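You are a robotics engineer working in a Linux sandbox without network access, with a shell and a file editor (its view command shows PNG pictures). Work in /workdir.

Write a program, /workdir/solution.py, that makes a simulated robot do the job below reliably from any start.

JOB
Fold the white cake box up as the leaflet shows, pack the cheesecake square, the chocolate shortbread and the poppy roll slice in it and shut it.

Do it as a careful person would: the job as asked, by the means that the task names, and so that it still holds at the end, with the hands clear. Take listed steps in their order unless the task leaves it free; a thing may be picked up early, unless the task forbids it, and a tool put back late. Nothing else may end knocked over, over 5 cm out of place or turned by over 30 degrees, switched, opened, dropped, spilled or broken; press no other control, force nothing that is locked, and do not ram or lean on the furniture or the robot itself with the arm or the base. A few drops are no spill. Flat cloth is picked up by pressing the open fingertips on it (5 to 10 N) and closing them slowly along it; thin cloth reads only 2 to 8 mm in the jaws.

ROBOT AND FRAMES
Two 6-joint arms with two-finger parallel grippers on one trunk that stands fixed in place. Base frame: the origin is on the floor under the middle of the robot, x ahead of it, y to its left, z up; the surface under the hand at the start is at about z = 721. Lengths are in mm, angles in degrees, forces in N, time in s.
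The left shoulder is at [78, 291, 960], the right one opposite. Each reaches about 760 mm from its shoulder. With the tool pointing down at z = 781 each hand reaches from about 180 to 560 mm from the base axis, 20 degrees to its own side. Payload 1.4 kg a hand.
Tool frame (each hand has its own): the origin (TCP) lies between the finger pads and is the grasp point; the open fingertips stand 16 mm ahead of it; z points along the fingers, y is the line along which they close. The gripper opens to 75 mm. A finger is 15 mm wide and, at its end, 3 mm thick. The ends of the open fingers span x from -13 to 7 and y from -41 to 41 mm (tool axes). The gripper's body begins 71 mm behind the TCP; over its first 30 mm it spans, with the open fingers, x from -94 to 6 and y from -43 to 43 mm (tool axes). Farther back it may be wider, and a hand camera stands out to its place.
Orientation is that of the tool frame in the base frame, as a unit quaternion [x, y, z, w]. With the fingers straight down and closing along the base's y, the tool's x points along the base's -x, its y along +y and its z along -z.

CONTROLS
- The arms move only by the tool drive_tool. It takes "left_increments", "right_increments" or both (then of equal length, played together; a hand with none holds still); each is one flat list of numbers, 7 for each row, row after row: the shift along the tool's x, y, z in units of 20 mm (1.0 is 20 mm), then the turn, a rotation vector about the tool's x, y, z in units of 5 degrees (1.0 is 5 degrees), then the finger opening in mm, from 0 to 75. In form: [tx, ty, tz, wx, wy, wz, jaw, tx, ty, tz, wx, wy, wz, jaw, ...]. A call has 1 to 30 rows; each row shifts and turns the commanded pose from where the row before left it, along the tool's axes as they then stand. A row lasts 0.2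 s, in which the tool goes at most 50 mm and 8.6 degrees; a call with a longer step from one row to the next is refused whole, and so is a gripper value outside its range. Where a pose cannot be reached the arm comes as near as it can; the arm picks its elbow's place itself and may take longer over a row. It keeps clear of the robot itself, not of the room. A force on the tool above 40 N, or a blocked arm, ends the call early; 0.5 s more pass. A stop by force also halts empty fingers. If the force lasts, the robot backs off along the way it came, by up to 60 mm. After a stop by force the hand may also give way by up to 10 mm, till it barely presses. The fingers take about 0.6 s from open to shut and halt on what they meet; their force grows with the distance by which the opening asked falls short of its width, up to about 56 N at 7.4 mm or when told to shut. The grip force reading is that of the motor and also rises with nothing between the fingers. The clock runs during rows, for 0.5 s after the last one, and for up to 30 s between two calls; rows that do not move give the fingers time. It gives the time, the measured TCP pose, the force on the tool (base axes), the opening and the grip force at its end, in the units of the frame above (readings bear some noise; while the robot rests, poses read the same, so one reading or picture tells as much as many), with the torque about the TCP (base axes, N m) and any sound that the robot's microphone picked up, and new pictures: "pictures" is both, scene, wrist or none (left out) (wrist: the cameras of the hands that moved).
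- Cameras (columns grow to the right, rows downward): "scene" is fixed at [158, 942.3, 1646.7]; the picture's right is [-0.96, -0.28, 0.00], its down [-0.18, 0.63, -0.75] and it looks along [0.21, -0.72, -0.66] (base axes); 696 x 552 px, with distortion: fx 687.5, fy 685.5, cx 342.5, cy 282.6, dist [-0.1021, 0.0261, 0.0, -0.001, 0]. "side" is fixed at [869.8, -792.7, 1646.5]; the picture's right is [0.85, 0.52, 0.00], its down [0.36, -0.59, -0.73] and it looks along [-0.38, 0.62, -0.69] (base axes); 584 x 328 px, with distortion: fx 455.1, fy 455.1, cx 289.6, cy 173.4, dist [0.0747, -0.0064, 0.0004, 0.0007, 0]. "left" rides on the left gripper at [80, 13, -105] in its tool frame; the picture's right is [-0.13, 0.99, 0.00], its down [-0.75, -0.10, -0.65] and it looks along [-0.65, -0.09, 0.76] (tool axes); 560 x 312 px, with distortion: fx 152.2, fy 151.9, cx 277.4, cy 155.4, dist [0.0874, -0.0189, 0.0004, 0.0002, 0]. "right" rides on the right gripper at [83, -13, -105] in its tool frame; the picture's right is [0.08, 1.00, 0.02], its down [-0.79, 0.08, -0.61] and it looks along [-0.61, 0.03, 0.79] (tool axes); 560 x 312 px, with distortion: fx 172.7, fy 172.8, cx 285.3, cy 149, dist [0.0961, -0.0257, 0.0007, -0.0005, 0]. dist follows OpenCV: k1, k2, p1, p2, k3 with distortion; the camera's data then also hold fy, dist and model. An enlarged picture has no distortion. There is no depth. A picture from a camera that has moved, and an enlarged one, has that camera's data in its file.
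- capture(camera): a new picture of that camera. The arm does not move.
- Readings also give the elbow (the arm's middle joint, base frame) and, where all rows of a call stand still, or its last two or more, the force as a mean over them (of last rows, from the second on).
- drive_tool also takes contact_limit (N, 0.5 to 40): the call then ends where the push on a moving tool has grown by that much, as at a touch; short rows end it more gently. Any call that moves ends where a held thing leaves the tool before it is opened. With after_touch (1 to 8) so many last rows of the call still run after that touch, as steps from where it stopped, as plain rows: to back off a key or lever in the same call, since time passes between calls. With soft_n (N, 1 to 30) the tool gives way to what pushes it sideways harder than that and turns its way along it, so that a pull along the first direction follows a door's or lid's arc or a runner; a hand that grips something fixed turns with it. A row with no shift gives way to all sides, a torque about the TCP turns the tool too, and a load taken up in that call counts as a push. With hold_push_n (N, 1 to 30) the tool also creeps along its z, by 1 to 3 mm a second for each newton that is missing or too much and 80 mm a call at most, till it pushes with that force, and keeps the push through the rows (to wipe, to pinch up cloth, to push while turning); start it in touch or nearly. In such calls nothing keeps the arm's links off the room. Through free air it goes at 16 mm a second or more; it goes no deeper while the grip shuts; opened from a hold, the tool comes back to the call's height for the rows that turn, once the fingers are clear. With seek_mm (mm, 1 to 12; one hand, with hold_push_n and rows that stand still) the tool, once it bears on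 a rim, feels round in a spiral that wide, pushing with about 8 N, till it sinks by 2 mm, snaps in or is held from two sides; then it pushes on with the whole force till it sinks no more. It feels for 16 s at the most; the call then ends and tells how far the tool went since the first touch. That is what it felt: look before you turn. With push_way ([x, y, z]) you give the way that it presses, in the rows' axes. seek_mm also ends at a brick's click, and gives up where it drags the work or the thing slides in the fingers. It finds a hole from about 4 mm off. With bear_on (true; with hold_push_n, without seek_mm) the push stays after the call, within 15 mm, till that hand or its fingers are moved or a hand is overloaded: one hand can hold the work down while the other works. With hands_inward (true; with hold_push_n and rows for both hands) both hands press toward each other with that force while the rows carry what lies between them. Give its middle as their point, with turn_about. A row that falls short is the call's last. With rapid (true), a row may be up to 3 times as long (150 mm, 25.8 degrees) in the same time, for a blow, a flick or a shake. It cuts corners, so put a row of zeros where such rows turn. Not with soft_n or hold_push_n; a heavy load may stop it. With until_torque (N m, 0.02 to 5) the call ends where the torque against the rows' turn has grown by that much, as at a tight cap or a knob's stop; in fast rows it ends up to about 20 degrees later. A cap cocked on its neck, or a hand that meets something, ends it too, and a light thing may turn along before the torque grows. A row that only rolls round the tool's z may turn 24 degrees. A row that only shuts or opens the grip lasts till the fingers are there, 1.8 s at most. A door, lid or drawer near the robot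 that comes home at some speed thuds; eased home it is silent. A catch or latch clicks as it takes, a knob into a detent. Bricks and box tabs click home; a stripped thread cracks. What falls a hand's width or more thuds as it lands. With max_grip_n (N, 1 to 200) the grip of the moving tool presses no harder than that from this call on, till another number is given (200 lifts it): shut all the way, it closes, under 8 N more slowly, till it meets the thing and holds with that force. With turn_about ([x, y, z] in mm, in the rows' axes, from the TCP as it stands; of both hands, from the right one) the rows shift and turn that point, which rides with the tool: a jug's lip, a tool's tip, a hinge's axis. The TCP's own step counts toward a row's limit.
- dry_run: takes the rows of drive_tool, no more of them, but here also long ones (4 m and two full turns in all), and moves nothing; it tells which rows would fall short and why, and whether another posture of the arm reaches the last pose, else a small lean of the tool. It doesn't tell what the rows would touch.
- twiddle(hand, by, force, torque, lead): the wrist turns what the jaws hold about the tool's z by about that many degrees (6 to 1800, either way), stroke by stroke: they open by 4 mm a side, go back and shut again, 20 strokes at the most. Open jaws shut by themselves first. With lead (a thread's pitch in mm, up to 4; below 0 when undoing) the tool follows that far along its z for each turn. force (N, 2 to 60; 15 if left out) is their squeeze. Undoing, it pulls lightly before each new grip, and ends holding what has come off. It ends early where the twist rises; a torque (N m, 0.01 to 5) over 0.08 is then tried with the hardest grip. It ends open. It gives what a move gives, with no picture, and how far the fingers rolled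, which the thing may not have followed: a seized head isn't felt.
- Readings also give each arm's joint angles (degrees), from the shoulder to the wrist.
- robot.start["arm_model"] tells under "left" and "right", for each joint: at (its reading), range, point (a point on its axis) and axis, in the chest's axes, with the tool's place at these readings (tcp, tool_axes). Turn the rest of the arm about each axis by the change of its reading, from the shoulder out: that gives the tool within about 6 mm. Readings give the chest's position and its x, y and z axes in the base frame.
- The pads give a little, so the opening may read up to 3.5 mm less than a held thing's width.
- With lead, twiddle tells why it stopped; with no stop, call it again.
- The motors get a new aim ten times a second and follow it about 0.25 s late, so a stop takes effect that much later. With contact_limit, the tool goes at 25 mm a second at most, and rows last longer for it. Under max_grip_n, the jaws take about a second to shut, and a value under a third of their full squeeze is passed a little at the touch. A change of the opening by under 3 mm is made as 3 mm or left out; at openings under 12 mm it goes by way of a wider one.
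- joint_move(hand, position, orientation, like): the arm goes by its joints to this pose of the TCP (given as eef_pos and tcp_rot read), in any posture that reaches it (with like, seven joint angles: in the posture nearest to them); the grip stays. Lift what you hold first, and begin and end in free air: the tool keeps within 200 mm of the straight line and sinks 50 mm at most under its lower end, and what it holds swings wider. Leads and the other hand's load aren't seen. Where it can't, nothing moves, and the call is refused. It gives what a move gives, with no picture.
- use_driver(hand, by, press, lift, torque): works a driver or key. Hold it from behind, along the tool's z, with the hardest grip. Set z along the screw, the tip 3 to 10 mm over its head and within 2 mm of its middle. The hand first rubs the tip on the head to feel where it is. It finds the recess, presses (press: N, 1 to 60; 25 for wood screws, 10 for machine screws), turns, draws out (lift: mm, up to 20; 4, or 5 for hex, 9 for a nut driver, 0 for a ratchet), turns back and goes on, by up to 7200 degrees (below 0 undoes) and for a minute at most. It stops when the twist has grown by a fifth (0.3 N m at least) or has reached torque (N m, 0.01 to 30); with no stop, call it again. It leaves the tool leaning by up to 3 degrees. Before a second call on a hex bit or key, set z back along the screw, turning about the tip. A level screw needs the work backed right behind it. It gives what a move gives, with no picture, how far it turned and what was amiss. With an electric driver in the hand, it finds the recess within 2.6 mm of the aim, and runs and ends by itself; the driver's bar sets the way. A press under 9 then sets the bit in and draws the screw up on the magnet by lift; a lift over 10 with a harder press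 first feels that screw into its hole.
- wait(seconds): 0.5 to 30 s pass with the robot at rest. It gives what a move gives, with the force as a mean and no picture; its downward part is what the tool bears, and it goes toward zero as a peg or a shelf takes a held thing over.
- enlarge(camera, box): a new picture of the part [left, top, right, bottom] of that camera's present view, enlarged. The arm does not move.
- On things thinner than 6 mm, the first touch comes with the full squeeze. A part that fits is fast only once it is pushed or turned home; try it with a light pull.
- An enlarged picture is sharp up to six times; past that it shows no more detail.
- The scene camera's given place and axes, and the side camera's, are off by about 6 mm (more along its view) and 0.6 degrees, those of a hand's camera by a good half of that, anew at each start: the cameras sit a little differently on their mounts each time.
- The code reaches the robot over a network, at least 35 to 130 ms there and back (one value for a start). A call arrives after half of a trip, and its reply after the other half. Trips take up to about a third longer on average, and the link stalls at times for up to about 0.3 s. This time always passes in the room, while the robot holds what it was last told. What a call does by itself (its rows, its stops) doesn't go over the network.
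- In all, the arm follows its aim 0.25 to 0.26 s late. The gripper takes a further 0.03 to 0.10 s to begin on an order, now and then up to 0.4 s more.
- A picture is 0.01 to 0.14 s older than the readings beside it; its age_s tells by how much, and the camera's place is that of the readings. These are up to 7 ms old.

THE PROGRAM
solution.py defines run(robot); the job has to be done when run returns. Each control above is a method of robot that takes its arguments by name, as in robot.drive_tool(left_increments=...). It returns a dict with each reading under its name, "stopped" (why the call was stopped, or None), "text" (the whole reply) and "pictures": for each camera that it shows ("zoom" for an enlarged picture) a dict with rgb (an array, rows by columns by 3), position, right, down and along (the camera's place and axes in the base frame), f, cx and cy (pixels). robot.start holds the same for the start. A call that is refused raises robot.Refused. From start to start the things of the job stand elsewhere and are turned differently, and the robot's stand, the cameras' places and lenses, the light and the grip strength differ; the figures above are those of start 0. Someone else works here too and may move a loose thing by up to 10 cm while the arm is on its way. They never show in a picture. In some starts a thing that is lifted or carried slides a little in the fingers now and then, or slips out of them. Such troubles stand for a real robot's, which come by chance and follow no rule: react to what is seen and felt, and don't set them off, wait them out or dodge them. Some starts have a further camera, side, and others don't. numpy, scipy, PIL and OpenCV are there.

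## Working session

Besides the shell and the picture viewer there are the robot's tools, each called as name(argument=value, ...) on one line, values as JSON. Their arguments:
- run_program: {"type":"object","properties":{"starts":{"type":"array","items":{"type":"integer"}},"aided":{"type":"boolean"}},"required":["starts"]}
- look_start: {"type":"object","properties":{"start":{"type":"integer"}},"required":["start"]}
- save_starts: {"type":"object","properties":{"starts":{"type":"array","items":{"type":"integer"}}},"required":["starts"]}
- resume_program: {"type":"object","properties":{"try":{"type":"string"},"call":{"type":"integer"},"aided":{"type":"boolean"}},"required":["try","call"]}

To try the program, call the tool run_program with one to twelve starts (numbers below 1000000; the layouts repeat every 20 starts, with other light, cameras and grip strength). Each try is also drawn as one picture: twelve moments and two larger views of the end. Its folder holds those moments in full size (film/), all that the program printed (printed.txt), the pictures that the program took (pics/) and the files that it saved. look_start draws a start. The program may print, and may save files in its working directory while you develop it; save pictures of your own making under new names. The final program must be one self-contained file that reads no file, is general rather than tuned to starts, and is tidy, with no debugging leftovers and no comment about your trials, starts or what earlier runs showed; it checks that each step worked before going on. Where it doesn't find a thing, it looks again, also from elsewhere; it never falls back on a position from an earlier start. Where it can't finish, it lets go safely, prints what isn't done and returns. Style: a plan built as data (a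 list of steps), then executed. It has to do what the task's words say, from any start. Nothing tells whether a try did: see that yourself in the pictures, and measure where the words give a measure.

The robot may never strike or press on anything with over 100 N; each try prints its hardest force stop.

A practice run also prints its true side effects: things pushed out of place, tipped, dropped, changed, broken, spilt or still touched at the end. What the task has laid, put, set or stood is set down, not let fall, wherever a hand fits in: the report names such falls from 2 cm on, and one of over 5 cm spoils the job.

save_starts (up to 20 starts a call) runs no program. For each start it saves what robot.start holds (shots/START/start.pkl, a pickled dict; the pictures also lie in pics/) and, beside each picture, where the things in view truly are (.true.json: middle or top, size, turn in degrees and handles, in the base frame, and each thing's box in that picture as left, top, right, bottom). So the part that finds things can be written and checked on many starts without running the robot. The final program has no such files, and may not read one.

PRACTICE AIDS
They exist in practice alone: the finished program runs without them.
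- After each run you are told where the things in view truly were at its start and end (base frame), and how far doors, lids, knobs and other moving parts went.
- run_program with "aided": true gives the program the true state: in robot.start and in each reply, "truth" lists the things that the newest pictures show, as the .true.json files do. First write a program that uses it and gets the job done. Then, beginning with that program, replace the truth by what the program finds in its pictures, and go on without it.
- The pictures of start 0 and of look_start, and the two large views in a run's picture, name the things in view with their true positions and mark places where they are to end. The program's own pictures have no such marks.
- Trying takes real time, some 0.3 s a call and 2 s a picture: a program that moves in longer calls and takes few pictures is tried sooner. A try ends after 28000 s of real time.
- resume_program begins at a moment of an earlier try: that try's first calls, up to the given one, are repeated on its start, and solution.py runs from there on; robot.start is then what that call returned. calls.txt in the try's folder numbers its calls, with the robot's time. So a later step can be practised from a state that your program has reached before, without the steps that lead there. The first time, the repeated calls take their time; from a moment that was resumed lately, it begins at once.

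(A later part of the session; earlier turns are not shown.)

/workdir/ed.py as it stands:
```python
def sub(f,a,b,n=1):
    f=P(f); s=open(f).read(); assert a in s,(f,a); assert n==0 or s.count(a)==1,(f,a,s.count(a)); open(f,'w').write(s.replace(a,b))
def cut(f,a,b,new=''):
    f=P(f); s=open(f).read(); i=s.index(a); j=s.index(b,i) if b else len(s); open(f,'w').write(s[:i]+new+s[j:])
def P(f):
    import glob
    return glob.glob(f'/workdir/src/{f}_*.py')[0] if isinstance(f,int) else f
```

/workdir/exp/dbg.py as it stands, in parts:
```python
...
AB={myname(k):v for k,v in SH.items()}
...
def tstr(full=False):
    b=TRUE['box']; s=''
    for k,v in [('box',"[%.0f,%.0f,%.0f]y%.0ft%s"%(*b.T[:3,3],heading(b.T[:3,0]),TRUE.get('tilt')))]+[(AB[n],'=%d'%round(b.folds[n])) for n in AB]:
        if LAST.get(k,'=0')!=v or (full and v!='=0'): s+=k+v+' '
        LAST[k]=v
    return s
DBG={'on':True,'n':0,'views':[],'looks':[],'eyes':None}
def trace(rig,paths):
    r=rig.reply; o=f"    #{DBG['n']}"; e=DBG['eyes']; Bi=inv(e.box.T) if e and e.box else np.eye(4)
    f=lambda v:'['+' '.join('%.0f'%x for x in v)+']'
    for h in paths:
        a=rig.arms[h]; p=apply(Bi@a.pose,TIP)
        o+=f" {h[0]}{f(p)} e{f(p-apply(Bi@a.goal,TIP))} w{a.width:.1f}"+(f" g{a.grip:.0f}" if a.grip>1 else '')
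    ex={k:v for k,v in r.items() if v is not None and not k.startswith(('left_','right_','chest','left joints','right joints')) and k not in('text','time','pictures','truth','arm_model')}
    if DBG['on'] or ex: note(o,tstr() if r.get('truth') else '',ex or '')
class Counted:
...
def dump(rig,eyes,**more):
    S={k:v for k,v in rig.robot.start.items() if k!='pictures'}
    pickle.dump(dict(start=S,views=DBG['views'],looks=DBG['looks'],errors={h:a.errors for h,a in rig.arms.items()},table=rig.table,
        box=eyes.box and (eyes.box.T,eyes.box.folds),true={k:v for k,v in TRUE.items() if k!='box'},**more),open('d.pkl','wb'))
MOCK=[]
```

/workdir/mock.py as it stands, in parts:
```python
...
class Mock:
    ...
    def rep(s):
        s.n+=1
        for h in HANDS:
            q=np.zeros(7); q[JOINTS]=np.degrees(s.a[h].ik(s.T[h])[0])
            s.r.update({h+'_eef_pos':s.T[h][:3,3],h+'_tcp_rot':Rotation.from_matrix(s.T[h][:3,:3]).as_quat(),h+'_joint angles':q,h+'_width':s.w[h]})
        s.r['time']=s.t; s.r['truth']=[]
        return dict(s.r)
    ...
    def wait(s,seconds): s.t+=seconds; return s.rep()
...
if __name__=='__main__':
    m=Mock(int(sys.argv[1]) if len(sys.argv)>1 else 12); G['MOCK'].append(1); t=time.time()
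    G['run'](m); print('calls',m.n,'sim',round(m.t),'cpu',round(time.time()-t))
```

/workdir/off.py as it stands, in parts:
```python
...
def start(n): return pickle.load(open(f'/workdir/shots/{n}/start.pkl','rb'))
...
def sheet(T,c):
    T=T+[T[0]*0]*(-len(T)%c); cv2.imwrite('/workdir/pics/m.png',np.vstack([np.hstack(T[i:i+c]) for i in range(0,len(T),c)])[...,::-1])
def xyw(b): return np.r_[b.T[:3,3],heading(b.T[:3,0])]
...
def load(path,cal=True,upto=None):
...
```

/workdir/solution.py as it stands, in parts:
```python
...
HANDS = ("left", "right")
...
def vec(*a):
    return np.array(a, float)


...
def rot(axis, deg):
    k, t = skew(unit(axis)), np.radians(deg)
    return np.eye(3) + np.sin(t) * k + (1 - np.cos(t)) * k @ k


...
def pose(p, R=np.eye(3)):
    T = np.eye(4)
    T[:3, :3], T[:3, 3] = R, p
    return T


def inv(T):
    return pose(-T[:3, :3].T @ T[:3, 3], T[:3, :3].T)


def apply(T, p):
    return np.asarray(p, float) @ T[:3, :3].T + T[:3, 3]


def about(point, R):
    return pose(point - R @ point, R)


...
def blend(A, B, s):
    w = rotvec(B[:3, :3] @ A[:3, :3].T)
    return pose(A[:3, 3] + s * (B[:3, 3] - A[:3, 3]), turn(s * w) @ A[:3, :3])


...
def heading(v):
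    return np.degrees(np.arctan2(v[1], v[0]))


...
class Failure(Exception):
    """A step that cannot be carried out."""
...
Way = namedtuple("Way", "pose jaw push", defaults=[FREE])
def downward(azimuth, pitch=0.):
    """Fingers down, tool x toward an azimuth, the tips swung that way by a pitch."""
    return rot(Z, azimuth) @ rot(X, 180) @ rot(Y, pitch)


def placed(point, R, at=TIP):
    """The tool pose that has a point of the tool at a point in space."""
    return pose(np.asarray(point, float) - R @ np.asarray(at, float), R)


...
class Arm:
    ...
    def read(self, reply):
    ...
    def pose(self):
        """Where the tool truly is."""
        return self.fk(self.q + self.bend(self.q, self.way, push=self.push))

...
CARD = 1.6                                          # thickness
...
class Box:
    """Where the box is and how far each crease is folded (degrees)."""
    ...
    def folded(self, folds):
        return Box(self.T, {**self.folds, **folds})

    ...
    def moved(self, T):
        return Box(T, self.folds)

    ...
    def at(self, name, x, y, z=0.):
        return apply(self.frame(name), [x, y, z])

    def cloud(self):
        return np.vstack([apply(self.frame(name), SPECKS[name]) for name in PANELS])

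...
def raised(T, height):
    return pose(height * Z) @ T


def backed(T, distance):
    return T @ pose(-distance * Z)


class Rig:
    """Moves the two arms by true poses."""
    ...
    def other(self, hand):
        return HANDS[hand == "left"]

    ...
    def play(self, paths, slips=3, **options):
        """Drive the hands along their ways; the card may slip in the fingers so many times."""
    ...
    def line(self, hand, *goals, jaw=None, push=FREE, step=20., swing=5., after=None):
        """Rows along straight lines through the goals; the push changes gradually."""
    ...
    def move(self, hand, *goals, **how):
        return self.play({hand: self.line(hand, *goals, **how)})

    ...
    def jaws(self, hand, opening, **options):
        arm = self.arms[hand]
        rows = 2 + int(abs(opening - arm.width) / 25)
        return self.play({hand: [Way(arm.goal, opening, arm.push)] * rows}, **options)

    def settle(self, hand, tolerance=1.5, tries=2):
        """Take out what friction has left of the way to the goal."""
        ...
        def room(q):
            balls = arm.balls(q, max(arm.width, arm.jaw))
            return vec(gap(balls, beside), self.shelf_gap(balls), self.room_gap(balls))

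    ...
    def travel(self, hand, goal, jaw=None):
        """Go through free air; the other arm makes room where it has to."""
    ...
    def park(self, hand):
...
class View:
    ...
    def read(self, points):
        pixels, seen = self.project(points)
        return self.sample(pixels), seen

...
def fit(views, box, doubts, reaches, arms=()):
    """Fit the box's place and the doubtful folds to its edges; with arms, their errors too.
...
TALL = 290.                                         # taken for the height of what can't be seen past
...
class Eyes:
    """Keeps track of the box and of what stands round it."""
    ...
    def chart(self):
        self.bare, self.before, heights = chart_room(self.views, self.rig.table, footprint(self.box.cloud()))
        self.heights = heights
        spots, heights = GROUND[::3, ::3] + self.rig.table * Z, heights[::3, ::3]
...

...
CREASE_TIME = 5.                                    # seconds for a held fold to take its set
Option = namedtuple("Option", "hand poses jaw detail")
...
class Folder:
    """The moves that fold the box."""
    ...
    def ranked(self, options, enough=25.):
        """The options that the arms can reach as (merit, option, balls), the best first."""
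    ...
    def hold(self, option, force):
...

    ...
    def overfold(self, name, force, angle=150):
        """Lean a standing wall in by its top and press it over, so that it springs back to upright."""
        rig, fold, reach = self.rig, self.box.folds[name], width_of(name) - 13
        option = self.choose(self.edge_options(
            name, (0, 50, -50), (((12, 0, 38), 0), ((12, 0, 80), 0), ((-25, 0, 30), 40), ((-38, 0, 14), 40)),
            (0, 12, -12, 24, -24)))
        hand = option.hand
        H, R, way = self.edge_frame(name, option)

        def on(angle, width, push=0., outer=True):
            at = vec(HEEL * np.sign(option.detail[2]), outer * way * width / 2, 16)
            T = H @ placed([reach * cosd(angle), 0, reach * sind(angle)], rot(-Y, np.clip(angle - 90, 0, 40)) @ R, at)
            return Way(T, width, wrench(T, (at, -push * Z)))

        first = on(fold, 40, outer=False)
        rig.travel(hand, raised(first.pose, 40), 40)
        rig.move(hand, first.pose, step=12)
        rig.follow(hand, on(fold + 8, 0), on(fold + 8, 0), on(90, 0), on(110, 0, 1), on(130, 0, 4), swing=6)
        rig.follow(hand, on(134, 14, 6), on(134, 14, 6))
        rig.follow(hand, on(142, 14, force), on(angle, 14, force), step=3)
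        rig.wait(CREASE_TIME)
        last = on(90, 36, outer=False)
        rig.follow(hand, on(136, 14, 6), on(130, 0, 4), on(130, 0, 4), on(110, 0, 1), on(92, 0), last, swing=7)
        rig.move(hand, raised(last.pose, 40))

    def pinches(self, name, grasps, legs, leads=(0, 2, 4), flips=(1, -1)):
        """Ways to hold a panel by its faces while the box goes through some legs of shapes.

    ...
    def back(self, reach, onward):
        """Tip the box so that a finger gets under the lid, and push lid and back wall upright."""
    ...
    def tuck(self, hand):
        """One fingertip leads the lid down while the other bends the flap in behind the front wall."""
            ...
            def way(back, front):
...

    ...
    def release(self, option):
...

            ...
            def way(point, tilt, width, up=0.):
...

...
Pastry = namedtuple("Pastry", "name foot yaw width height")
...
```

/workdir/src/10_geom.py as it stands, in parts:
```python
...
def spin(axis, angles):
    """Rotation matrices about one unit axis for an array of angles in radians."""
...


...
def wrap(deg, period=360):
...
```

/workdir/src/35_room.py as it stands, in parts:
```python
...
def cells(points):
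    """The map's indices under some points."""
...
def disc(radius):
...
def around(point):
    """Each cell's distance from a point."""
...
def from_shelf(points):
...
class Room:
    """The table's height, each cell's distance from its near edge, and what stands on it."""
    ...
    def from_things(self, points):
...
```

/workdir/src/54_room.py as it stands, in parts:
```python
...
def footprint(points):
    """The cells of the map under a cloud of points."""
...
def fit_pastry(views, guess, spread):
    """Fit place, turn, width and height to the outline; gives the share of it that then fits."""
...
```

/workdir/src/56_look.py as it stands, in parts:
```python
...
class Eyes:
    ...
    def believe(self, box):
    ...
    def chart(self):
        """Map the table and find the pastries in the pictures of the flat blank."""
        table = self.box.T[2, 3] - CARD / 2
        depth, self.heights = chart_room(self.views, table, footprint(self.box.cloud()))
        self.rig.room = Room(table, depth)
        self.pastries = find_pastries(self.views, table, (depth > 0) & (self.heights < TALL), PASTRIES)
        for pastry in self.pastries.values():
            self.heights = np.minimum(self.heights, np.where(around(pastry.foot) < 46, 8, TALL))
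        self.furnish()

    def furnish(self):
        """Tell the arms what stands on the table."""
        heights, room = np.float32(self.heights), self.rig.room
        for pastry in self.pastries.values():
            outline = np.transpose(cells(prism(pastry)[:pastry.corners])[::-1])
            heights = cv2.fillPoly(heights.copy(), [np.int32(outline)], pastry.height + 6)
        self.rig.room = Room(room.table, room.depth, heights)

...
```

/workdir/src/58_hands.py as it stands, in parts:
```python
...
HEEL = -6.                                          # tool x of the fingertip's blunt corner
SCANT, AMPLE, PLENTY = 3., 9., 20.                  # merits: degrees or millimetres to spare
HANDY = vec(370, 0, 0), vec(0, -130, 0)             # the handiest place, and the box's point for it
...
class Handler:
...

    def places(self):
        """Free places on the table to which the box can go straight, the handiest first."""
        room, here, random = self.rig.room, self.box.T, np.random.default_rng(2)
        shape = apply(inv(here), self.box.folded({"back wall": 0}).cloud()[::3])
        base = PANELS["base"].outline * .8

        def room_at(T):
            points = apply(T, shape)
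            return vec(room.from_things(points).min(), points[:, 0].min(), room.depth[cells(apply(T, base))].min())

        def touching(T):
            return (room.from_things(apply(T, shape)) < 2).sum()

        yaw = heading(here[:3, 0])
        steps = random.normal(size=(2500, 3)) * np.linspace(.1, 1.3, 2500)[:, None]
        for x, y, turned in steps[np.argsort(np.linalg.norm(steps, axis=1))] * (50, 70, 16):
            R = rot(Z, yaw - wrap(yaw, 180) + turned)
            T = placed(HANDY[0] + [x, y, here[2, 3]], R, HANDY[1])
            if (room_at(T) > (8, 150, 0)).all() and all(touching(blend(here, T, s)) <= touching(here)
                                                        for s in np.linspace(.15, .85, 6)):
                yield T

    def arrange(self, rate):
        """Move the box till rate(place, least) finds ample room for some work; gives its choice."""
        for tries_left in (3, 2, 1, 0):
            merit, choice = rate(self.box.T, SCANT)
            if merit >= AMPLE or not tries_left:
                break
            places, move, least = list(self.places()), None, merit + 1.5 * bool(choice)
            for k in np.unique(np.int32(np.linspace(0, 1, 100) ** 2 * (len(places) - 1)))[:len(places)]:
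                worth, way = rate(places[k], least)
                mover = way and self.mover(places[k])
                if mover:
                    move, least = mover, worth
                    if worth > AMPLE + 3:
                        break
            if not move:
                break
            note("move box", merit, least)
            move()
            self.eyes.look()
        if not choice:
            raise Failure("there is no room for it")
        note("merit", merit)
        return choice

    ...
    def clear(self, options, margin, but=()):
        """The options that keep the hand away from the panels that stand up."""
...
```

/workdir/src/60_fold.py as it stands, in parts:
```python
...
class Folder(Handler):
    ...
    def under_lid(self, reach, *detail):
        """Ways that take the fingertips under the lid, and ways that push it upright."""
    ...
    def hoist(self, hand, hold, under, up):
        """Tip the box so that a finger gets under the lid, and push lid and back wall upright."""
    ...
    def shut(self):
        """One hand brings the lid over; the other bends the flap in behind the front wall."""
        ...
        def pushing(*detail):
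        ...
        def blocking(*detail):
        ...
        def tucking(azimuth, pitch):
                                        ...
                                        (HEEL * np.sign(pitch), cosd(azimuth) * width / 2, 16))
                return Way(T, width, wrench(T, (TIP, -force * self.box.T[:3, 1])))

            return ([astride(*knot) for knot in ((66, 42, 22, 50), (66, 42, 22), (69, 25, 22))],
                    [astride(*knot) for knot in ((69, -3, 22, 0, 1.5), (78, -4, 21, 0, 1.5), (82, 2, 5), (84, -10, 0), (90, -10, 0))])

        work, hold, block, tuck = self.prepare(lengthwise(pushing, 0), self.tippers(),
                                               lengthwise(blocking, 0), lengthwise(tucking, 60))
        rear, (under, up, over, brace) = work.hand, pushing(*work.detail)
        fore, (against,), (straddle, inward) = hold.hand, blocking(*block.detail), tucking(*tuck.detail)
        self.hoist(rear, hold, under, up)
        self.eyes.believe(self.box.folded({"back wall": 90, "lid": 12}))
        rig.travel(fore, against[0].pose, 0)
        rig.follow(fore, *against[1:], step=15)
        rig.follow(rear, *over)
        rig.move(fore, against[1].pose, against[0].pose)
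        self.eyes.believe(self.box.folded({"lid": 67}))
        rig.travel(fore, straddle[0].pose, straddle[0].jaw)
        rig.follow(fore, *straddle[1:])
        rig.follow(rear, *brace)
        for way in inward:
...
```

```bash
cd /workdir && cat > src/65_pack.py <<'EOF'


# ---------------------------------------------------------------- packing

SOFT_GRIP = 3.5                                     # newtons that leave no dent


def astride_pastry(foot, azimuth, pitch):
    """The tool round a pastry, with the fingertips just clear of what it lies on."""
    T = placed(foot, downward(azimuth, -pitch), (-2, 0, 8))
    return raised(T, foot[2] + 4 - apply(T, [[6, 0, 16], [-6, 0, 16]])[:, 2].min())


class Packer(Handler):
    """Sets the pastries into the box."""

    def pair(self, picks, puts, origin, T, least):
        """The best merit with the box at T, and a way to pick up and one to put down for it."""
        walls, pairs = cKDTree(self.box.moved(T).cloud()), [(least, None)]
        puts = self.ranked(puts, T @ inv(origin), SCANT)
        for merit, pick, (p, r) in picks:
            free = (walls.query(p, distance_upper_bound=80)[0] - r).min()
            pairs += [(min(merit + 8, worth, free + 6, 15) - abs(pick.detail - put.detail) / 12 - pick.detail / 50, [pick, put])
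                      for worth, put, _ in puts if put.hand == pick.hand]
        return max(pairs, key=by_merit)

    def pack(self, name, spot, closing):
        """Take a pastry to a spot of the base, with the jaws closing in a given direction there."""
        rig, eyes, origin = self.rig, self.eyes, self.box.T
        pastry = eyes.pastries[name]
        eyes.furnish(but=name)
        picks = self.ranked([Option(hand, [raised(T, 45), T], 75, pitch) for pitch in range(0, 56, 4)
                             for azimuth in pastry.yaw + np.arange(0, 360, 360 / pastry.corners)
                             for T in [astride_pastry(pastry.foot, azimuth, pitch)] for hand in HANDS], np.eye(4), 0)
        eyes.furnish()
        note("picks", [(round(m, 1), o.hand, o.detail) for m, o, _ in picks[:2]])
        puts = self.clear((Option(hand, [raised(T, 68), raised(T, 25), T], pastry.width + 9, pitch)
                           for pitch in range(0, 41, 4) for azimuth in heading(origin[:3, 0]) + closing + vec(90, -90)
                           for T in [astride_pastry(self.box.at("base", *spot, CARD / 2), azimuth, pitch)]
                           for hand in HANDS), -1)
        pick, put = self.arrange(partial(self.pair, picks, list(puts), origin))
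        note("pack", pick.hand, pick.detail, put.detail)
        hand, arm = pick.hand, rig.arms[pick.hand]
        rig.park(rig.other(hand))
        rig.travel(hand, pick.poses[0], 75)
        rig.settle(hand)
        seen = eyes.inspect(name)
        T = pose(seen.foot - pastry.foot) @ about(pastry.foot, rot(Z, seen.yaw - pastry.yaw)) @ pick.poses[1]
        over, near, down = self.box.T @ inv(origin) @ np.array(put.poses)
        rig.move(hand, raised(T, 28))
        rig.settle(hand)
        rig.move(hand, T, step=10)
        rig.settle(hand)
        rig.play({hand: [Way(T, 0)] * 8}, slips=0, max_grip_n=SOFT_GRIP)
        lifted = raised(blend(T, down, .08), over[2, 3] - T[2, 3])
        rig.play({hand: rig.line(hand, raised(T, 15), lifted, over, step=14, swing=4)}, slips=0)
        rig.settle(hand)
        rig.play({hand: rig.line(hand, raised(down, 12), down, step=8)}, slips=0)
        rig.jaws(hand, arm.width + 10, max_grip_n=200)
        rig.move(hand, near, over)
        del eyes.pastries[name]
        eyes.furnish()
EOF
cat > src/70_plan.py <<'EOF'


# ---------------------------------------------------------------- the plan

Step = namedtuple("Step", "title act done tries", defaults=[None, 3])   # no test: the act checks itself


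def make_plan(rig, eyes):
    """The job as a list of stages, each a list of steps that build on each other."""
    folder, packer = Folder(rig, eyes), Packer(rig, eyes)

    def bent(name, low, high=180):
        return lambda: low <= eyes.box.folds[name] <= high

    def stood(name, angle):
        return [Step(f"prise the {name} off the table", partial(folder.prise, name), bent(name, 25), 6),
                Step(f"stand the {name} up", partial(folder.stand, name, angle), bent(name, 55))]

    def squared(name, force, angle):
        return stood(name, 127) + [Step(f"crease the {name} square", partial(folder.overfold, name, force, angle), bent(name, 83))]

    def ears(end):
        return [Step(f"turn the {name} in", partial(folder.ear, name), bent(name, 83))
                for name in (f"far {end} ear", f"near {end} ear")]

    return [[Step("find the blank", eyes.survey)],
            squared("far side", 12, 150),
            squared("near side", 12, 150),
            ears("front"),
            [Step("roll the front wall over the ears", folder.front, bent("inner wall", 80))],
            ears("back"),
            [Step("raise the back wall and the lid", folder.raise_back)],
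            [Step("lay the lid back", folder.lay_lid, bent("back wall", 0, 10))],
            squared("far wing", 24, 160),
            squared("near wing", 24, 160),
            stood("flap", 122),
            [Step(f"pack the {name}", partial(packer.pack, name, spot, closing))
             for name, spot, closing in zip(PASTRIES, ((35, -35), (-35, -35), (0, 31)), (90, 90, 0))],
            [Step("shut the lid", folder.shut)]]


def carry_out(stage, rig, eyes):
    """Work at the first step that is not done till all are; gives what stood in the way."""
    tried, passed, trouble = [], [], None
    while step := next((s for s in stage if not (s.done() if s.done else s in passed)), None):
        if tried.count(step) == step.tries:
            return trouble or "it does not stay as it should"
        tried.append(step)
        note("STEP", step.title)
        try:
            eyes.look(step.act())
            passed.append(step)
        except Failure as failure:
            trouble = failure
            print(f"Trouble on trying to {step.title}: {failure}")
            rig.retreat()
            eyes.look()
    return None


def run(robot):
    rig = Rig(robot)
    eyes = Eyes(rig)
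    plan = make_plan(rig, eyes)
    while plan and not (trouble := carry_out(plan[0], rig, eyes)):
        plan.pop(0)
    for hand in HANDS:
        rig.park(hand)
    if plan:
        print(f"Stopped, since {trouble}. Not done: " + "; ".join(step.title for stage in plan for step in stage))
    else:
        print("The box is folded, packed and shut.")
EOF
python3 - <<'EOF'
exec(open('/workdir/ed.py').read())
sub(56,'''            self.heights = np.minimum(self.heights, np.where(around(pastry.foot) < 46, 8, TALL))''','''            hidden = around(pastry.foot) < np.where(self.heights > 55, 46, 90)
            self.heights = np.minimum(self.heights, np.where(hidden, 1, TALL))''')
sub(56,'def furnish(self):','def furnish(self, but=None):')
sub(56,'''        for pastry in self.pastries.values():
            outline''','''        for pastry in (self.pastries[name] for name in self.pastries if name != but):
            outline''')
open(P(56),'a').write('''
    def inspect(self, name):
        views = self.look()
        pastry, share = fit_pastry(views, self.pastries[name], (6, 6, 8 * (PASTRIES[name] == 4) + .01, 1, .5))
        note("inspect", share, pastry.foot - self.pastries[name].foot, pastry.yaw - self.pastries[name].yaw)
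        return pastry
''')
sub(60,'''        rig.wait(CREASE_TIME)
        self.release(hold)

''','''        rig.wait(CREASE_TIME)
        self.release(hold)
        self.eyes.look({"back wall": 90, "lid": 12})
        if self.box.folds["back wall"] < 70:
            raise Failure("the lid has not come up")

''')
sub(60,'''        rear, (under, up, over, brace) = work.hand, pushing(*work.detail)
        fore, (against,), (straddle, inward) = hold.hand, blocking(*block.detail), tucking(*tuck.detail)
        self.hoist(rear, hold, under, up)
        self.eyes.believe(self.box.folded({"back wall": 90, "lid": 12}))
''','''        self.hoist(work.hand, hold, *self.under_lid(293, *work.detail))
        rear, (*_, over, brace) = work.hand, pushing(*work.detail)
        fore, (against,), (straddle, inward) = hold.hand, blocking(*block.detail), tucking(*tuck.detail)
''')
open(P(40),'a').write('''
    def retreat(self):
        """Let go of everything and draw the hands back."""
        for hand, arm in self.arms.items():
            T, holding = arm.goal, arm.grip > 2 and arm.width > .6
            self.play({hand: [Way(T, arm.width + 14 * holding)] * 3}, max_grip_n=200)
            if T[2, 3] < self.room.table + 130:
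                self.move(hand, backed(T, 25), raised(backed(T, 40), 40), step=12)
''')
EOF
cat > exp/h1.py <<'EOF'
import os,zlib,base64,builtins
_run,_co,_look,_survey,_note=run,carry_out,Eyes.look,Eyes.survey,note
DBG.update(stage=-1,cks={},G=np.eye(4),on=False)
def print(*a): builtins.print(*a); _note('PRINT',*a)
def note(*a):
    if a[0]=='STEP':
        rig,eyes=DBG['rig'],DBG['eyes']
        if a[1]==CFG.get('stop') or DBG['n']>CFG.get('calls',1e9): raise SystemExit
        DBG['on']=any(k in a[1] for k in CFG.get('trace',[]))
        DBG['cks'][DBG['n']]=zlib.compress(pickle.dumps(dict(stage=DBG['stage'],n=DBG['n'],G=DBG['G'],arms={h:x.__dict__ for h,x in rig.arms.items()},
            table=rig.room.table,depth=np.float16(rig.room.depth),box=eyes.box and (eyes.box.T,eyes.box.folds),true=(TRUE['box'].T,TRUE['box'].folds),
            pastries={k:tuple(p) for k,p in eyes.pastries.items()},packed={k:tuple(p) for k,p in getattr(eyes,'packed',{}).items()},heights=eyes.heights)))
        a=('#%d'%DBG['n'],*a[1:],'cpu%d'%time.process_time())
    _note(*a)
def truth_box(): return TRUE['box'].moved(DBG['G']@pose(TRUE['box'].T[:3,3]*[1,1,0],TRUE['box'].T[:3,:3]))
def survey(s):
    _survey(s); t=TRUE['box'].T; DBG['G']=s.box.T@inv(pose(t[:3,3]*[1,1,0],t[:3,:3])); note('cal',xyw(s.box),list(s.pastries))
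def look(s,expected=None,**k):
    if MOCK: s.believe(s.box.folded(expected or {})); return []
    before=s.box; views=_look(s,expected,**k); DBG['looks'].append(([v.id for v in views],before.T,before.folds,expected,DBG['n']))
    o=''
    if s.rig.reply.get('truth'):
        t=truth_box(); o=tstr()
        if CFG.get('true'): s.believe(t)
        else:
            e=(xyw(s.box)-xyw(t))[[0,1,3]]; o+='|'+(str(e) if (abs(e)>[2,2,1.5]).any() else '')+' '.join('%s%+d'%(AB[n],s.box.folds[n]-t.folds[n]) for n in AB if abs(s.box.folds[n]-t.folds[n])>4)
    else: o=str(xyw(s.box)[[0,1,3]].round())+' '.join('%s=%d'%(AB[n],s.box.folds[n]) for n in AB if abs(s.box.folds[n]-before.folds[n])>2)
    if len(o)>1: note('  look#%d'%DBG['n'],o)
    return views
Eyes.survey,Eyes.look=survey,look
def carry_out(stage,rig,eyes):
    DBG.update(rig=rig,eyes=eyes); DBG['stage']+=1
    if CK and DBG['stage']<CK['stage']: return
    if CK and DBG['stage']==CK['stage']:
        for h,x in rig.arms.items(): x.__dict__.update(CK['arms'][h])
        if MOCK:
            for h,x in rig.arms.items(): rig.robot.r.T[h]=x.command
        DBG.update(n=CK['n'],G=CK['G']); rig.room=Room(CK['table'],np.float32(CK['depth'])); eyes.heights=CK['heights']; TRUE['box']=Box(*CK['true'])
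        eyes.pastries={k:Pastry(*p) for k,p in CK['pastries'].items()}; eyes.packed={k:Pastry(*p) for k,p in CK.get('packed',{}).items()}; eyes.believe(Box(*CK['box'])); eyes.furnish()
    return _co(stage,rig,eyes)
def run(robot):
    global CK
    if MOCK and len(MOCK)>1: CK=MOCK[1]
    CK=CK and pickle.loads(zlib.decompress(base64.b64decode(CK) if isinstance(CK,str) else CK))
    robot=Counted(robot)
    if CK: robot.start=dict(robot.start,pictures={})
    try: _run(robot)
    except SystemExit: pass
    finally: _note('END',DBG['n'],tstr(True),'t%d cpu%d'%(DBG['rig'].reply['time'],time.process_time())); MOCK or dump(DBG['rig'],DBG['eyes'],cks=DBG['cks'],G=DBG['G'])
EOF
cat > mk <<'EOF'
#!/usr/bin/env python3
"""mk 'CFG dict' [run call]"""
import sys,glob,pickle,base64
s=''.join(open(f).read() for f in sorted(glob.glob('/workdir/src/*.py'))+['/workdir/exp/dbg.py','/workdir/exp/h1.py'])
ck=None
if len(sys.argv)>2: ck=base64.b64encode(pickle.load(open(glob.glob(f'/workdir/runs/{sys.argv[2]}*/d.pkl')[0],'rb'))['cks'][int(sys.argv[3])]).decode()
s+=f"CFG=dict({sys.argv[1] if len(sys.argv)>1 else ''})\nCK={ck!r}\n"; compile(s,'solution.py','exec'); open('/workdir/solution.py','w').write(s)
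EOF
cat > mkck.py <<'EOF'
# post-survey checkpoints for mock from survey runs
exec(open('off.py').read()); import zlib,os
os.makedirs('ck',exist_ok=True)
for p in sys.argv[1:]:
    n=int(p.rstrip('/').split('start')[1])%20; d=load(p,upto=28)
    class R: start=dict(d.start,pictures={})
    rig=Rig(R); eyes=Eyes(rig); eyes.views=d.views
    for h in HANDS: rig.arms[h].errors=d.errors[h]
    box=Box(*pickle.loads(zlib.decompress(d.cks[sorted(d.cks)[1]]))['box']) if hasattr(d,'cks') else Box(*d.box)
    eyes.believe(fit(d.views,box,{},(12,8,5,3,2))[0]); eyes.chart()
    open(f'ck/{n}','wb').write(zlib.compress(pickle.dumps(dict(stage=1,n=0,G=np.eye(4),arms={h:x.__dict__ for h,x in rig.arms.items()},table=rig.room.table,depth=rig.room.depth,box=(eyes.box.T,eyes.box.folds),true=(eyes.box.T,eyes.box.folds),pastries={k:tuple(p) for k,p in eyes.pastries.items()},heights=eyes.heights))))
    print(n,[(k[:3],int(np.linalg.norm((q.foot-d.true[k]['centre'])[:2]))) for k,q in eyes.pastries.items()])
EOF
sed -i "s|G\['MOCK'\].append(1); t=|G['MOCK'].append(1); t=|; s|    G\['run'\](m)|    if not G['CK']: G['MOCK'].append(open(f'/workdir/ck/{sys.argv[1]}','rb').read())\n    G['run'](m)|" mock.py
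python3 mkck.py runs/049_start* 2>&1 | tail -14 && ./mk true=1 && timeout 500 python3 mock.py 0; cut -c1-150 log.txt
```

```text
0 [('che', 5), ('cho', 7), ('pop', 8)]
1 [('che', 7), ('cho', 6), ('pop', 6)]
2 [('che', 7), ('cho', 7), ('pop', 8)]
3 [('che', 4), ('cho', 4), ('pop', 4)]
4 [('che', 14), ('cho', 13), ('pop', 9)]
5 [('che', 6), ('cho', 6), ('pop', 7)]
6 [('che', 13), ('cho', 15), ('pop', 13)]
7 [('che', 14), ('cho', 16), ('pop', 18)]
8 [('che', 18), ('cho', 17), ('pop', 18)]
9 [('che', 14), ('cho', 11), ('pop', 12)]
10 [('che', 16), ('cho', 14), ('pop', 11)]
11 [('che', 11), ('cho', 12), ('pop', 8)]Traceback (most recent call last):
  File "solution.py", line 1892, in run
    try: _run(robot)
         ~~~~^^^^^^^
  File "solution.py", line 1787, in run
    while plan and not (trouble := carry_out(plan[0], rig, eyes)):
                                   ~~~~~~~~~^^^^^^^^^^^^^^^^^^^^
  File "solution.py", line 1885, in carry_out
    return _co(stage,rig,eyes)
  File "solution.py", line 1771, in carry_out
    note("STEP", step.title)
    ~~~~^^^^^^^^^^^^^^^^^^^^
  File "solution.py", line 1859, in note
    _note(*a)
    ~~~~~^^^^
  File "solution.py", line 1798, in note
    def note(*a): print(*[np.round(x,1) if isinstance(x,float) else x for x in a],file=LOG,flush=True)
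                  ~~~~~^^^^^^^^^^^^^^^^^^^^^^^^^^^^^^^^^^^^^^^^^^^^^^^^^^^^^^^^^^^^^^^^^^^^^^^^^^^^^^^
TypeError: print() got an unexpected keyword argument 'file'

During handling of the above exception, another exception occurred:

Traceback (most recent call last):
  File "/workdir/mock.py", line 35, in <module>
    G['run'](m); print('calls',m.n,'sim',round(m.t),'cpu',round(time.time()-t))
    ~~~~~~~~^^^
  File "solution.py", line 1894, in run
    finally: _note('END',DBG['n'],tstr(True),'t%d cpu%d'%(DBG['rig'].reply['time'],time.process_time())); MOCK or dump(DBG['rig'],DBG['eyes'],cks=DBG['cks'],G=DBG['G'])
             ~~~~~^^^^^^^^^^^^^^^^^^^^^^^^^^^^^^^^^^^^^^^^^^^^^^^^^^^^^^^^^^^^^^^^^^^^^^^^^^^^^^^^^^^^^^
  File "solution.py", line 1798, in note
    def note(*a): print(*[np.round(x,1) if isinstance(x,float) else x for x in a],file=LOG,flush=True)
                  ~~~~~^^^^^^^^^^^^^^^^^^^^^^^^^^^^^^^^^^^^^^^^^^^^^^^^^^^^^^^^^^^^^^^^^^^^^^^^^^^^^^^
TypeError: print() got an unexpected keyword argument 'file'
```

```bash
cd /workdir && sed -i 's/^def note(\*a): print(/import builtins\ndef note(*a): builtins.print(/' exp/dbg.py && ./mk true=1 && timeout 500 python3 mock.py 0 2>&1 | tail -5; cut -c1-150 log.txt | tr '\n' ' ' | sed 's/ #/\n#/g'
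```

```text
Stopped, since it does not stay as it should. Not done: roll the front wall over the ears; turn the far back ear in; turn the near back ear in; raise the back wall and the lid; lay the lid back; prise the far wing off the table; stand the far wing up; crease the far wing square; prise the near wing off the table; stand the near wing up; crease the near wing square; prise the flap off the table; stand the flap up; pack the cheesecake square; pack the chocolate shortbread; pack the poppy roll slice; shut the lid
calls 212 sim 400 cpu 3
#0 prise the far side off the table cpu0 merit 20.0 chosen [('left', (0.7, -1, 20))]
#12 prise the far side off the table cpu1 merit 20.0 chosen [('left', (0.7, -1, 20))]
#23 stand the far side up cpu1 merit 19.5 chosen [('left', (0.7, -1, 27))]
#31 crease the far side square cpu1 merit 20.0 chosen [('left', (0, 1, 0))]
#40 prise the near side off the table cpu1 merit 15.0 chosen [('left', (-0.7, 1, 27))]
#52 prise the near side off the table cpu1 merit 15.0 chosen [('left', (-0.7, 1, 27))]
#63 stand the near side up cpu1 merit 18.4 chosen [('left', (-0.7, 1, 27))]
#71 crease the near side square cpu1 merit 20.0 chosen [('left', (0, -1, -24))]
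#80 turn the far front ear in cpu1 merit 20.0 chosen [('left', (18, 186.0, -1.0, 0)), ('right', (-180, 140, 0))]
#94 turn the near front ear in cpu2 merit 20.0 chosen [('left', (18, 0.0, -1.0, 0)), ('right', (-180, 160, -15))]
#108 roll the front wall over the ears cpu2 merit 20.0 chosen [('left', (180, 0)), ('right', ('near side', -15, 0.8, 1))]
#142 roll the front wall over the ears cpu2 merit 20.0 chosen [('left', (180, 0)), ('right', ('near side', -15, 0.8, 1))]
#176 roll the front wall over the ears cpu3 merit 20.0 chosen [('left', (180, 0)), ('right', ('near side', -15, 0.8, 1))] PRINT Stopped, since it does not stay as it should. Not done: roll the front wall over the ears; turn the far back ear in; turn the near back ear in;  END 212 box[352,103,722]y-2tNone  t399 cpu3 
```

```bash
cd /workdir && sed -i "s/s.r\['truth'\]=\[\]/s.r['truth']=[]; s.r['heard']='click'/" mock.py && sed -i "s/'pictures','truth','arm_model')}/'pictures','truth','arm_model') and not MOCK}/" exp/dbg.py && sed -i 's/^SCANT, AMPLE, PLENTY = 3., 9., 20. /SCANT, AMPLE, PLENTY = 3., 8., 12. /' src/58_hands.py && sed -i 's/            note("move box", merit, least)\n//' src/58_hands.py && python3 - <<'EOF'
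exec(open('/workdir/ed.py').read())
sub(58,'''            note("move box", merit, least)
            move()
''','''            move()
            note("move", merit, least, xyw(self.box)[[0, 1, 3]].round())
''')
EOF
cat > mall.py <<'EOF'
import subprocess,sys,re,os
from concurrent.futures import ThreadPoolExecutor
def one(n):
    os.makedirs(f'/tmp/m{n}',exist_ok=True)
    r=subprocess.run(['python3','/workdir/mock.py',n],cwd=f'/tmp/m{n}',capture_output=True,text=True,env=dict(os.environ,OMP_NUM_THREADS='1',OPENBLAS_NUM_THREADS='1'))
    o=n+': '; st=''
    for l in open(f'/tmp/m{n}/log.txt'):
        w=l.split()
        if l[0]=='#': st=w[1][:3]+''.join(x[0].upper() for x in w[3:5])
        elif w[0]=='move': o+=f"{st}:{w[1]}>{w[2]}{''.join(w[3:]).replace('.',',')} "
        elif w[0]=='merit' and float(w[1])<8: o+=f'{st}={w[1]} '
        elif w[0]=='pack': o+=f'p{w[1][0]}{w[2]}/{w[3]} '
        elif w[0]=='PRINT' and w[1]=='Trouble': o+=st+'!'+l.split(':')[1].strip()[:25]+' '
    return o+r.stdout.strip().split('\n')[-1]+r.stderr[-300:]
for s in ThreadPoolExecutor(2).map(one,sys.argv[1:] or sorted(os.listdir('/workdir/ck'),key=int)): print(s[:600],flush=True)
EOF
./mk true=1 && timeout 570 python3 mall.py
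```

```text
0: pl24/24 pl24/8 pr20/20 calls 370 sim 766 cpu 8
1: priNS:3.9>12.0[370,132,-0,] pl24/24 pr28/20 pr28/28 calls 378 sim 801 cpu 9
2: priNS:3.0>12.0[351,124,5,] turFB:4.1>8.9[335,161,-2,] turNB:3.0>11.7[367,121,-2,] raiBW:3.0>5.7[265,211,8,] raiBW=5.7 priNW:3.0>12.0[370,120,-1,] priFO:3.0>12.0[351,146,6,] pl12/12 pl32/12 pl4/4 shuLC:3.0>9.9[310,193,4,] calls 420 sim 828 cpu 21
3: raiBW:3.0>12.0[309,191,9,] priNW:7.0>11.2[370,124,0,] pl20/20 pr8/8 pr28/28 calls 386 sim 804 cpu 9
4: turFF:6.3>12.0[360,152,0,] priNW:3.0>12.0[372,127,1,] pacCS:7.9>10.9[370,132,-0,] pl40/36 pr20/20 pr28/28 calls 394 sim 809 cpu 11
5: priNS:3.8>12.0[343,81,22,] creNS:6.4>11.9[350,120,1,] turNF:7.2>9.0[365,135,-2,] rolFW:3.0>7.3[359,63,1,] rolFW=7.3 turFB:3.0>7.9[323,218,26,] turFB=7.9 turNB:3.0>5.3[338,247,0,] turNB=5.3 raiBW:7.8>9.8[345,66,1,] priNW:3.0>12.0[352,161,12,] creNW:8.0>12.0[370,132,-0,] priFO:3.0>12.0[341,120,15,] pacCS:3.7>8.4[332,172,-7,] pr48/36 pacCS:6.6>9.4[380,-85,-26,] pr48/28 pr48/40 shuLC:3.0>8.2[341,69,17,] calls 474 sim 986 cpu 30
6: priNS:3.0>12.0[370,132,-0,] pl16/16 pl20/20 pr28/28 calls 377 sim 778 cpu 8
7: priNS:5.0>12.0[355,153,-6,] raiBW:3.0>4.7[275,194,11,] raiBW:4.7>8.2[351,239,1,] priFW:3.5>11.2[325,154,-1,] priNW:3.0>11.3[370,124,0,] pr20/20 pl20/20 pl0/0 shuLC:3.0>10.0[357,204,1,] calls 412 sim 848 cpu 12
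8: priFS:7.4>12.0[370,132,-0,] priNS:3.0>12.0[429,124,-9,] creNS:7.1>12.0[370,132,-0,] raiBW:3.0>12.0[388,197,4,] priNW:4.7>11.4[370,127,1,] pl36/36 pr4/4 pr44/40 calls 408 sim 843 cpu 14
9: priFS!there is no room for it priFS!there is no room for it priFS!there is no room for it priFS!there is no room for it priFS!there is no room for it priFS!there is no room for it calls 14 sim 19 cpu 2
10: raiBW:3.0>12.0[341,158,-5,] priNW:3.0>12.0[357,159,-2,] pacCS:3.6>11.3[400,168,-9,] pl36/36 pl36/36 pl36/36 calls 391 sim 796 cpu 9
11: priNS:3.0>12.0[370,132,-0,] raiBW:3.0>12.0[349,178,3,] priNW:6.0>11.1[366,130,-0,] pl28/28 pl8/8 pr28/28 calls 393 sim 821 cpu 10
```

```bash
cd /workdir && cat >> off.py <<'EOF'
import zlib
def restore(n,ck=None):
    ck=pickle.loads(zlib.decompress(ck or open(f'/workdir/ck/{n}','rb').read()))
    class R: pass
    R.start=dict(start(n),pictures={}); rig=Rig(R); eyes=Eyes(rig)
    for h,x in rig.arms.items(): x.__dict__.update(ck['arms'][h])
    rig.room=Room(ck['table'],np.float32(ck['depth'])); eyes.heights=ck['heights']; eyes.pastries={k:Pastry(*p) for k,p in ck['pastries'].items()}; eyes.believe(Box(*ck['box'])); eyes.furnish()
    return rig,eyes
def topview(rig,eyes,k=2):
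    H=(rig.room.distances==0).sum(2)*8.; I=np.zeros(H.shape+(3,),np.uint8); I[:]=(90,130,220); I[rig.room.depth<0]=60; I[footprint(eyes.box.cloud())]+=30
    I[H>0]=np.c_[np.full((H>0).sum(),255),np.clip(255-H[H>0]*2.2,0,255),0*H[H>0]]
    return I
def flip(I,k=2): return cv2.resize(I[::-1,::-1],None,fx=k,fy=k,interpolation=0)
EOF
cat > t.py <<'EOF'
exec(open('off.py').read())
T=[]
for n in (9,5,2,7):
    rig,eyes=restore(n); F=Folder(rig,eyes); P=list(F.places()); I=topview(rig,eyes); print(n,xyw(eyes.box),len(P),[xyw(Box(p)).round()[[0,1,3]] for p in P[:3]])
    for p in P: I[cells(p[:3,3])]=0
    T.append(flip(I))
sheet(T,2)
EOF
python3 t.py
```

```text
9 [314.7  38.1 725.7  18.7] 0 []
5 [415.5 -69.5 721.1 -10.1] 47 [array([313.,  74.,   6.]), array([316.,  73.,  14.]), array([321.,  62.,  11.])]
2 [299.6 168.5 713.4   5.2] 7 [array([315., 117.,  13.]), array([315.,  97.,  11.]), array([308., 114.,   9.])]
7 [339.7 241.3 721.6   2.4] 39 [array([325., 145.,  -1.]), array([326., 146.,  -1.]), array([316., 146.,   2.])]
```

View /workdir/pics/m.png

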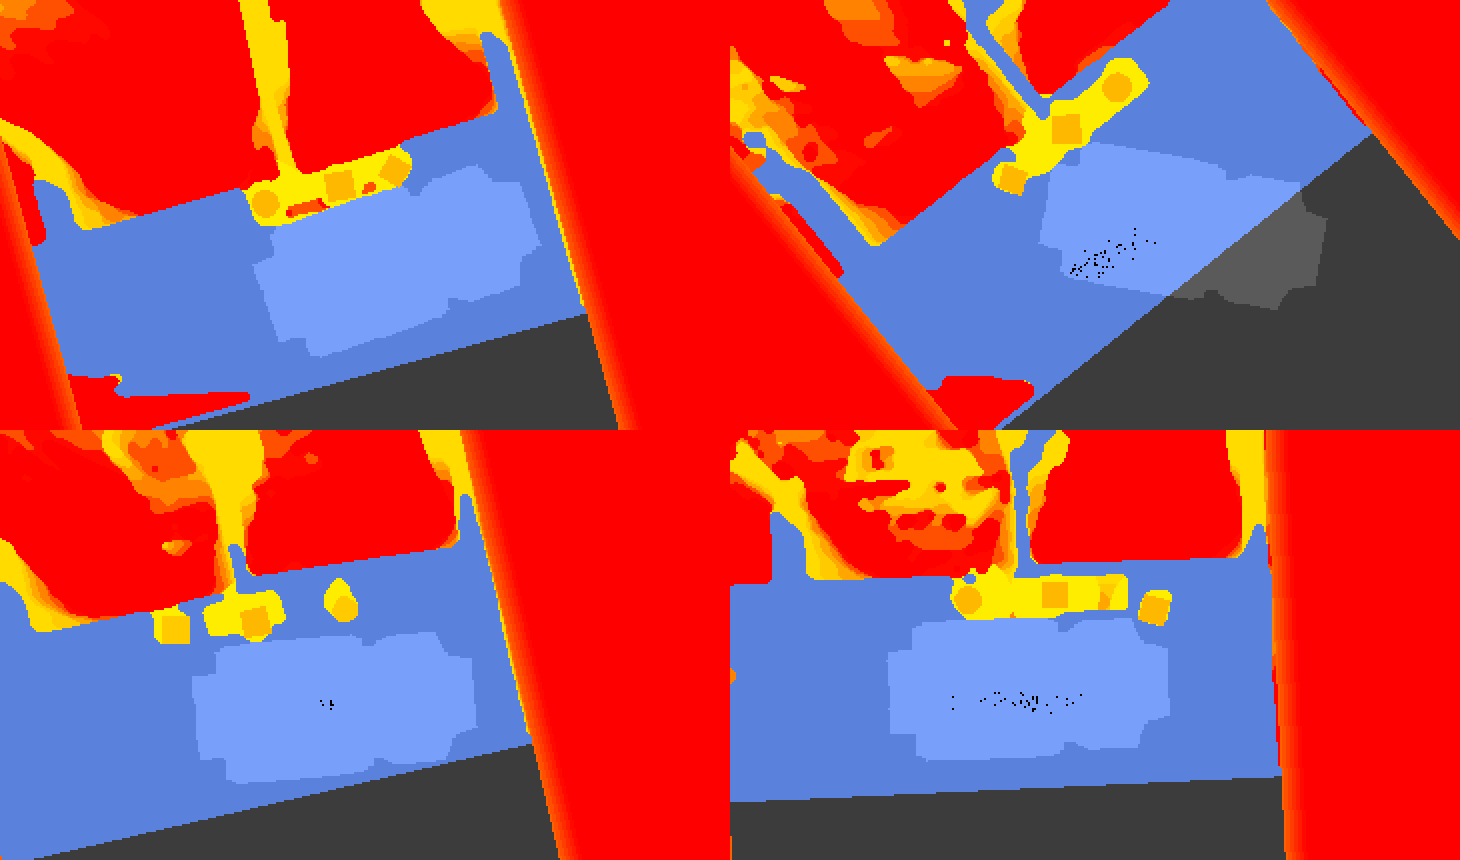

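```bash
cd /workdir && python3 - <<'EOF'
exec(open('/workdir/ed.py').read())
cut(58,'    def places(self)','    def arrange','''    def places(self):
        """Free places on the table to which the box can go straight, the handiest first."""
        room, here, random = self.rig.room, self.box.T, np.random.default_rng(2)
        shape = apply(inv(here), np.r_[self.box.cloud(), self.box.folded({"back wall": 0}).cloud()])
        inside = cv2.erode(np.uint8(footprint(apply(here, shape))), disc(2))
        rim = shape[inside[cells(apply(here, shape))] == 0][::2]

        def touching(T):
            return (room.from_things(apply(T, shape)) < 2).sum()

        steps = random.normal(size=(12000, 3)) * np.linspace(.1, 1.4, 12000)[:, None]
        steps = steps[np.argsort(np.linalg.norm(steps, axis=1))] * (50, 70, 16)
        yaw = heading(here[:3, 0])
        turns = spin(Z, np.radians(yaw - wrap(yaw, 180) + steps[:, 2]))
        spots = HANDY[0] + steps * (1, 1, 0) + here[2, 3] * Z - turns @ HANDY[1]
        points = rim @ np.swapaxes(turns, 1, 2) + spots[:, None]
        free = ((room.from_things(points) > 7) & (from_shelf(points) > 5)
                & ((points[..., 0] > 135) | (room.depth[cells(points)] > 0))).all(1)
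        free = np.flatnonzero(free & (room.depth[cells(spots)] > 80) & (room.depth[cells(points.mean(1))] > 60))
        for k in free[np.unique(np.int32(np.linspace(0, .99, 150) ** 2 * len(free)))[:len(free)]]:
            T = pose(spots[k], turns[k])
            if all(touching(blend(here, T, s)) <= touching(here) for s in np.linspace(.15, .85, 6)):
                yield T

''')
cut(58,'            places, move, least =','                if mover:','''            move, least = None, merit + 1.5 * bool(choice)
            for place in self.places():
                worth, way = rate(place, least)
                mover = way and self.mover(place)
''')
cut(56,'        for pastry in self.pastries.values():\n            hidden','        self.furnish()','''        bulky = cv2.dilate(cv2.erode(np.uint8(self.heights > 55), disc(6)), disc(9))
        for pastry in self.pastries.values():
            self.heights = np.minimum(self.heights, np.where(around(pastry.foot) < np.where(bulky, 46, 100), 1, TALL))
''')
EOF
python3 mkck.py runs/049_start* >/dev/null && ./mk true=1 && timeout 570 python3 mall.py
```

```text
0: pl24/24 pl24/8 pr20/20 calls 370 sim 766 cpu 7
1: priNS:3.9>12.0[370,130,-0,] pl24/24 pr28/20 pr28/28 calls 377 sim 794 cpu 8
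2: priNS:3.0>12.0[351,128,4,] turFB:5.1>8.9[307,187,11,] turNB:3.0>11.2[370,120,-0,] raiBW!there is no room for it raiBW!there is no room for it raiBW!there is no room for it calls 186 sim 371 cpu 24
3: raiBW:3.0>11.6[323,183,5,] pl20/20 pacCS:3.2>11.8[370,130,-0,] pr8/8 pr28/28 calls 382 sim 776 cpu 10
4: turFF:6.3>12.0[370,130,-0,] priNW:4.0>12.0[366,124,3,] pl40/36 pr20/16 pr28/28 calls 387 sim 797 cpu 10
5: priNS:3.8>12.0[342,47,30,] creNS:4.3>11.1[367,114,-2,] turFF:3.6>8.4[363,104,1,] turNF:6.3>9.0[366,133,-1,] rolFW:3.0>7.4[348,52,1,] rolFW=7.4 turFB:3.0>7.2[365,167,9,] turFB=7.2 turNB:3.0>4.0[338,239,18,] turNB=4.0 priFW:3.0>12.0[370,130,-0,] priNW:3.0>12.0[367,155,9,] pacCS:5.1>8.4[321,109,2,] pr48/36 pacCS:3.0>9.1[404,63,-27,] pr44/40 pr48/40 shuLC!the left hand has no free shuLC!the left hand has no free shuLC!the left hand has no free calls 430 sim 866 cpu 42
6: priNS:3.0>12.0[370,130,-0,] pl16/16 pl20/20 pr28/28 calls 377 sim 778 cpu 8
7: priNS:5.0>12.0[349,146,-5,] raiBW:3.0>8.0[305,241,7,] priFW:7.0>12.0[344,128,-3,] priNW:5.8>11.0[367,129,1,] pr20/20 pl20/16 pl0/0 shuLC:3.0>9.5[317,235,2,] calls 407 sim 840 cpu 16
8: priFS:7.4>12.0[370,130,-0,] priNS:3.0>12.0[427,126,-10,] creNS:6.3>12.0[370,130,-0,] raiBW:3.0>12.0[355,162,11,] pl36/36 pr12/12 pl48/40 calls 399 sim 828 cpu 11
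9: priFS:4.7>11.3[271,106,13,] priNS:3.0>12.0[334,61,20,] turFF:4.9>11.7[323,126,7,] rolFW:3.0>11.7[323,109,5,] turNB!there is no room for it turNB!there is no room for it turNB!there is no room for it calls 179 sim 360 cpu 32
10: raiBW:3.0>12.0[340,154,-3,] priNW:3.0>11.0[355,142,-4,] pacCS:3.0>11.3[388,180,-3,] pl36/36 pl32/32 pl36/36 calls 391 sim 795 cpu 11
11: priNS:3.0>12.0[370,130,-0,] raiBW:3.0>12.0[350,174,3,] priFW:7.7>11.4[371,127,-0,] pl28/28 pl8/8 pr28/28 calls 389 sim 801 cpu 11
```

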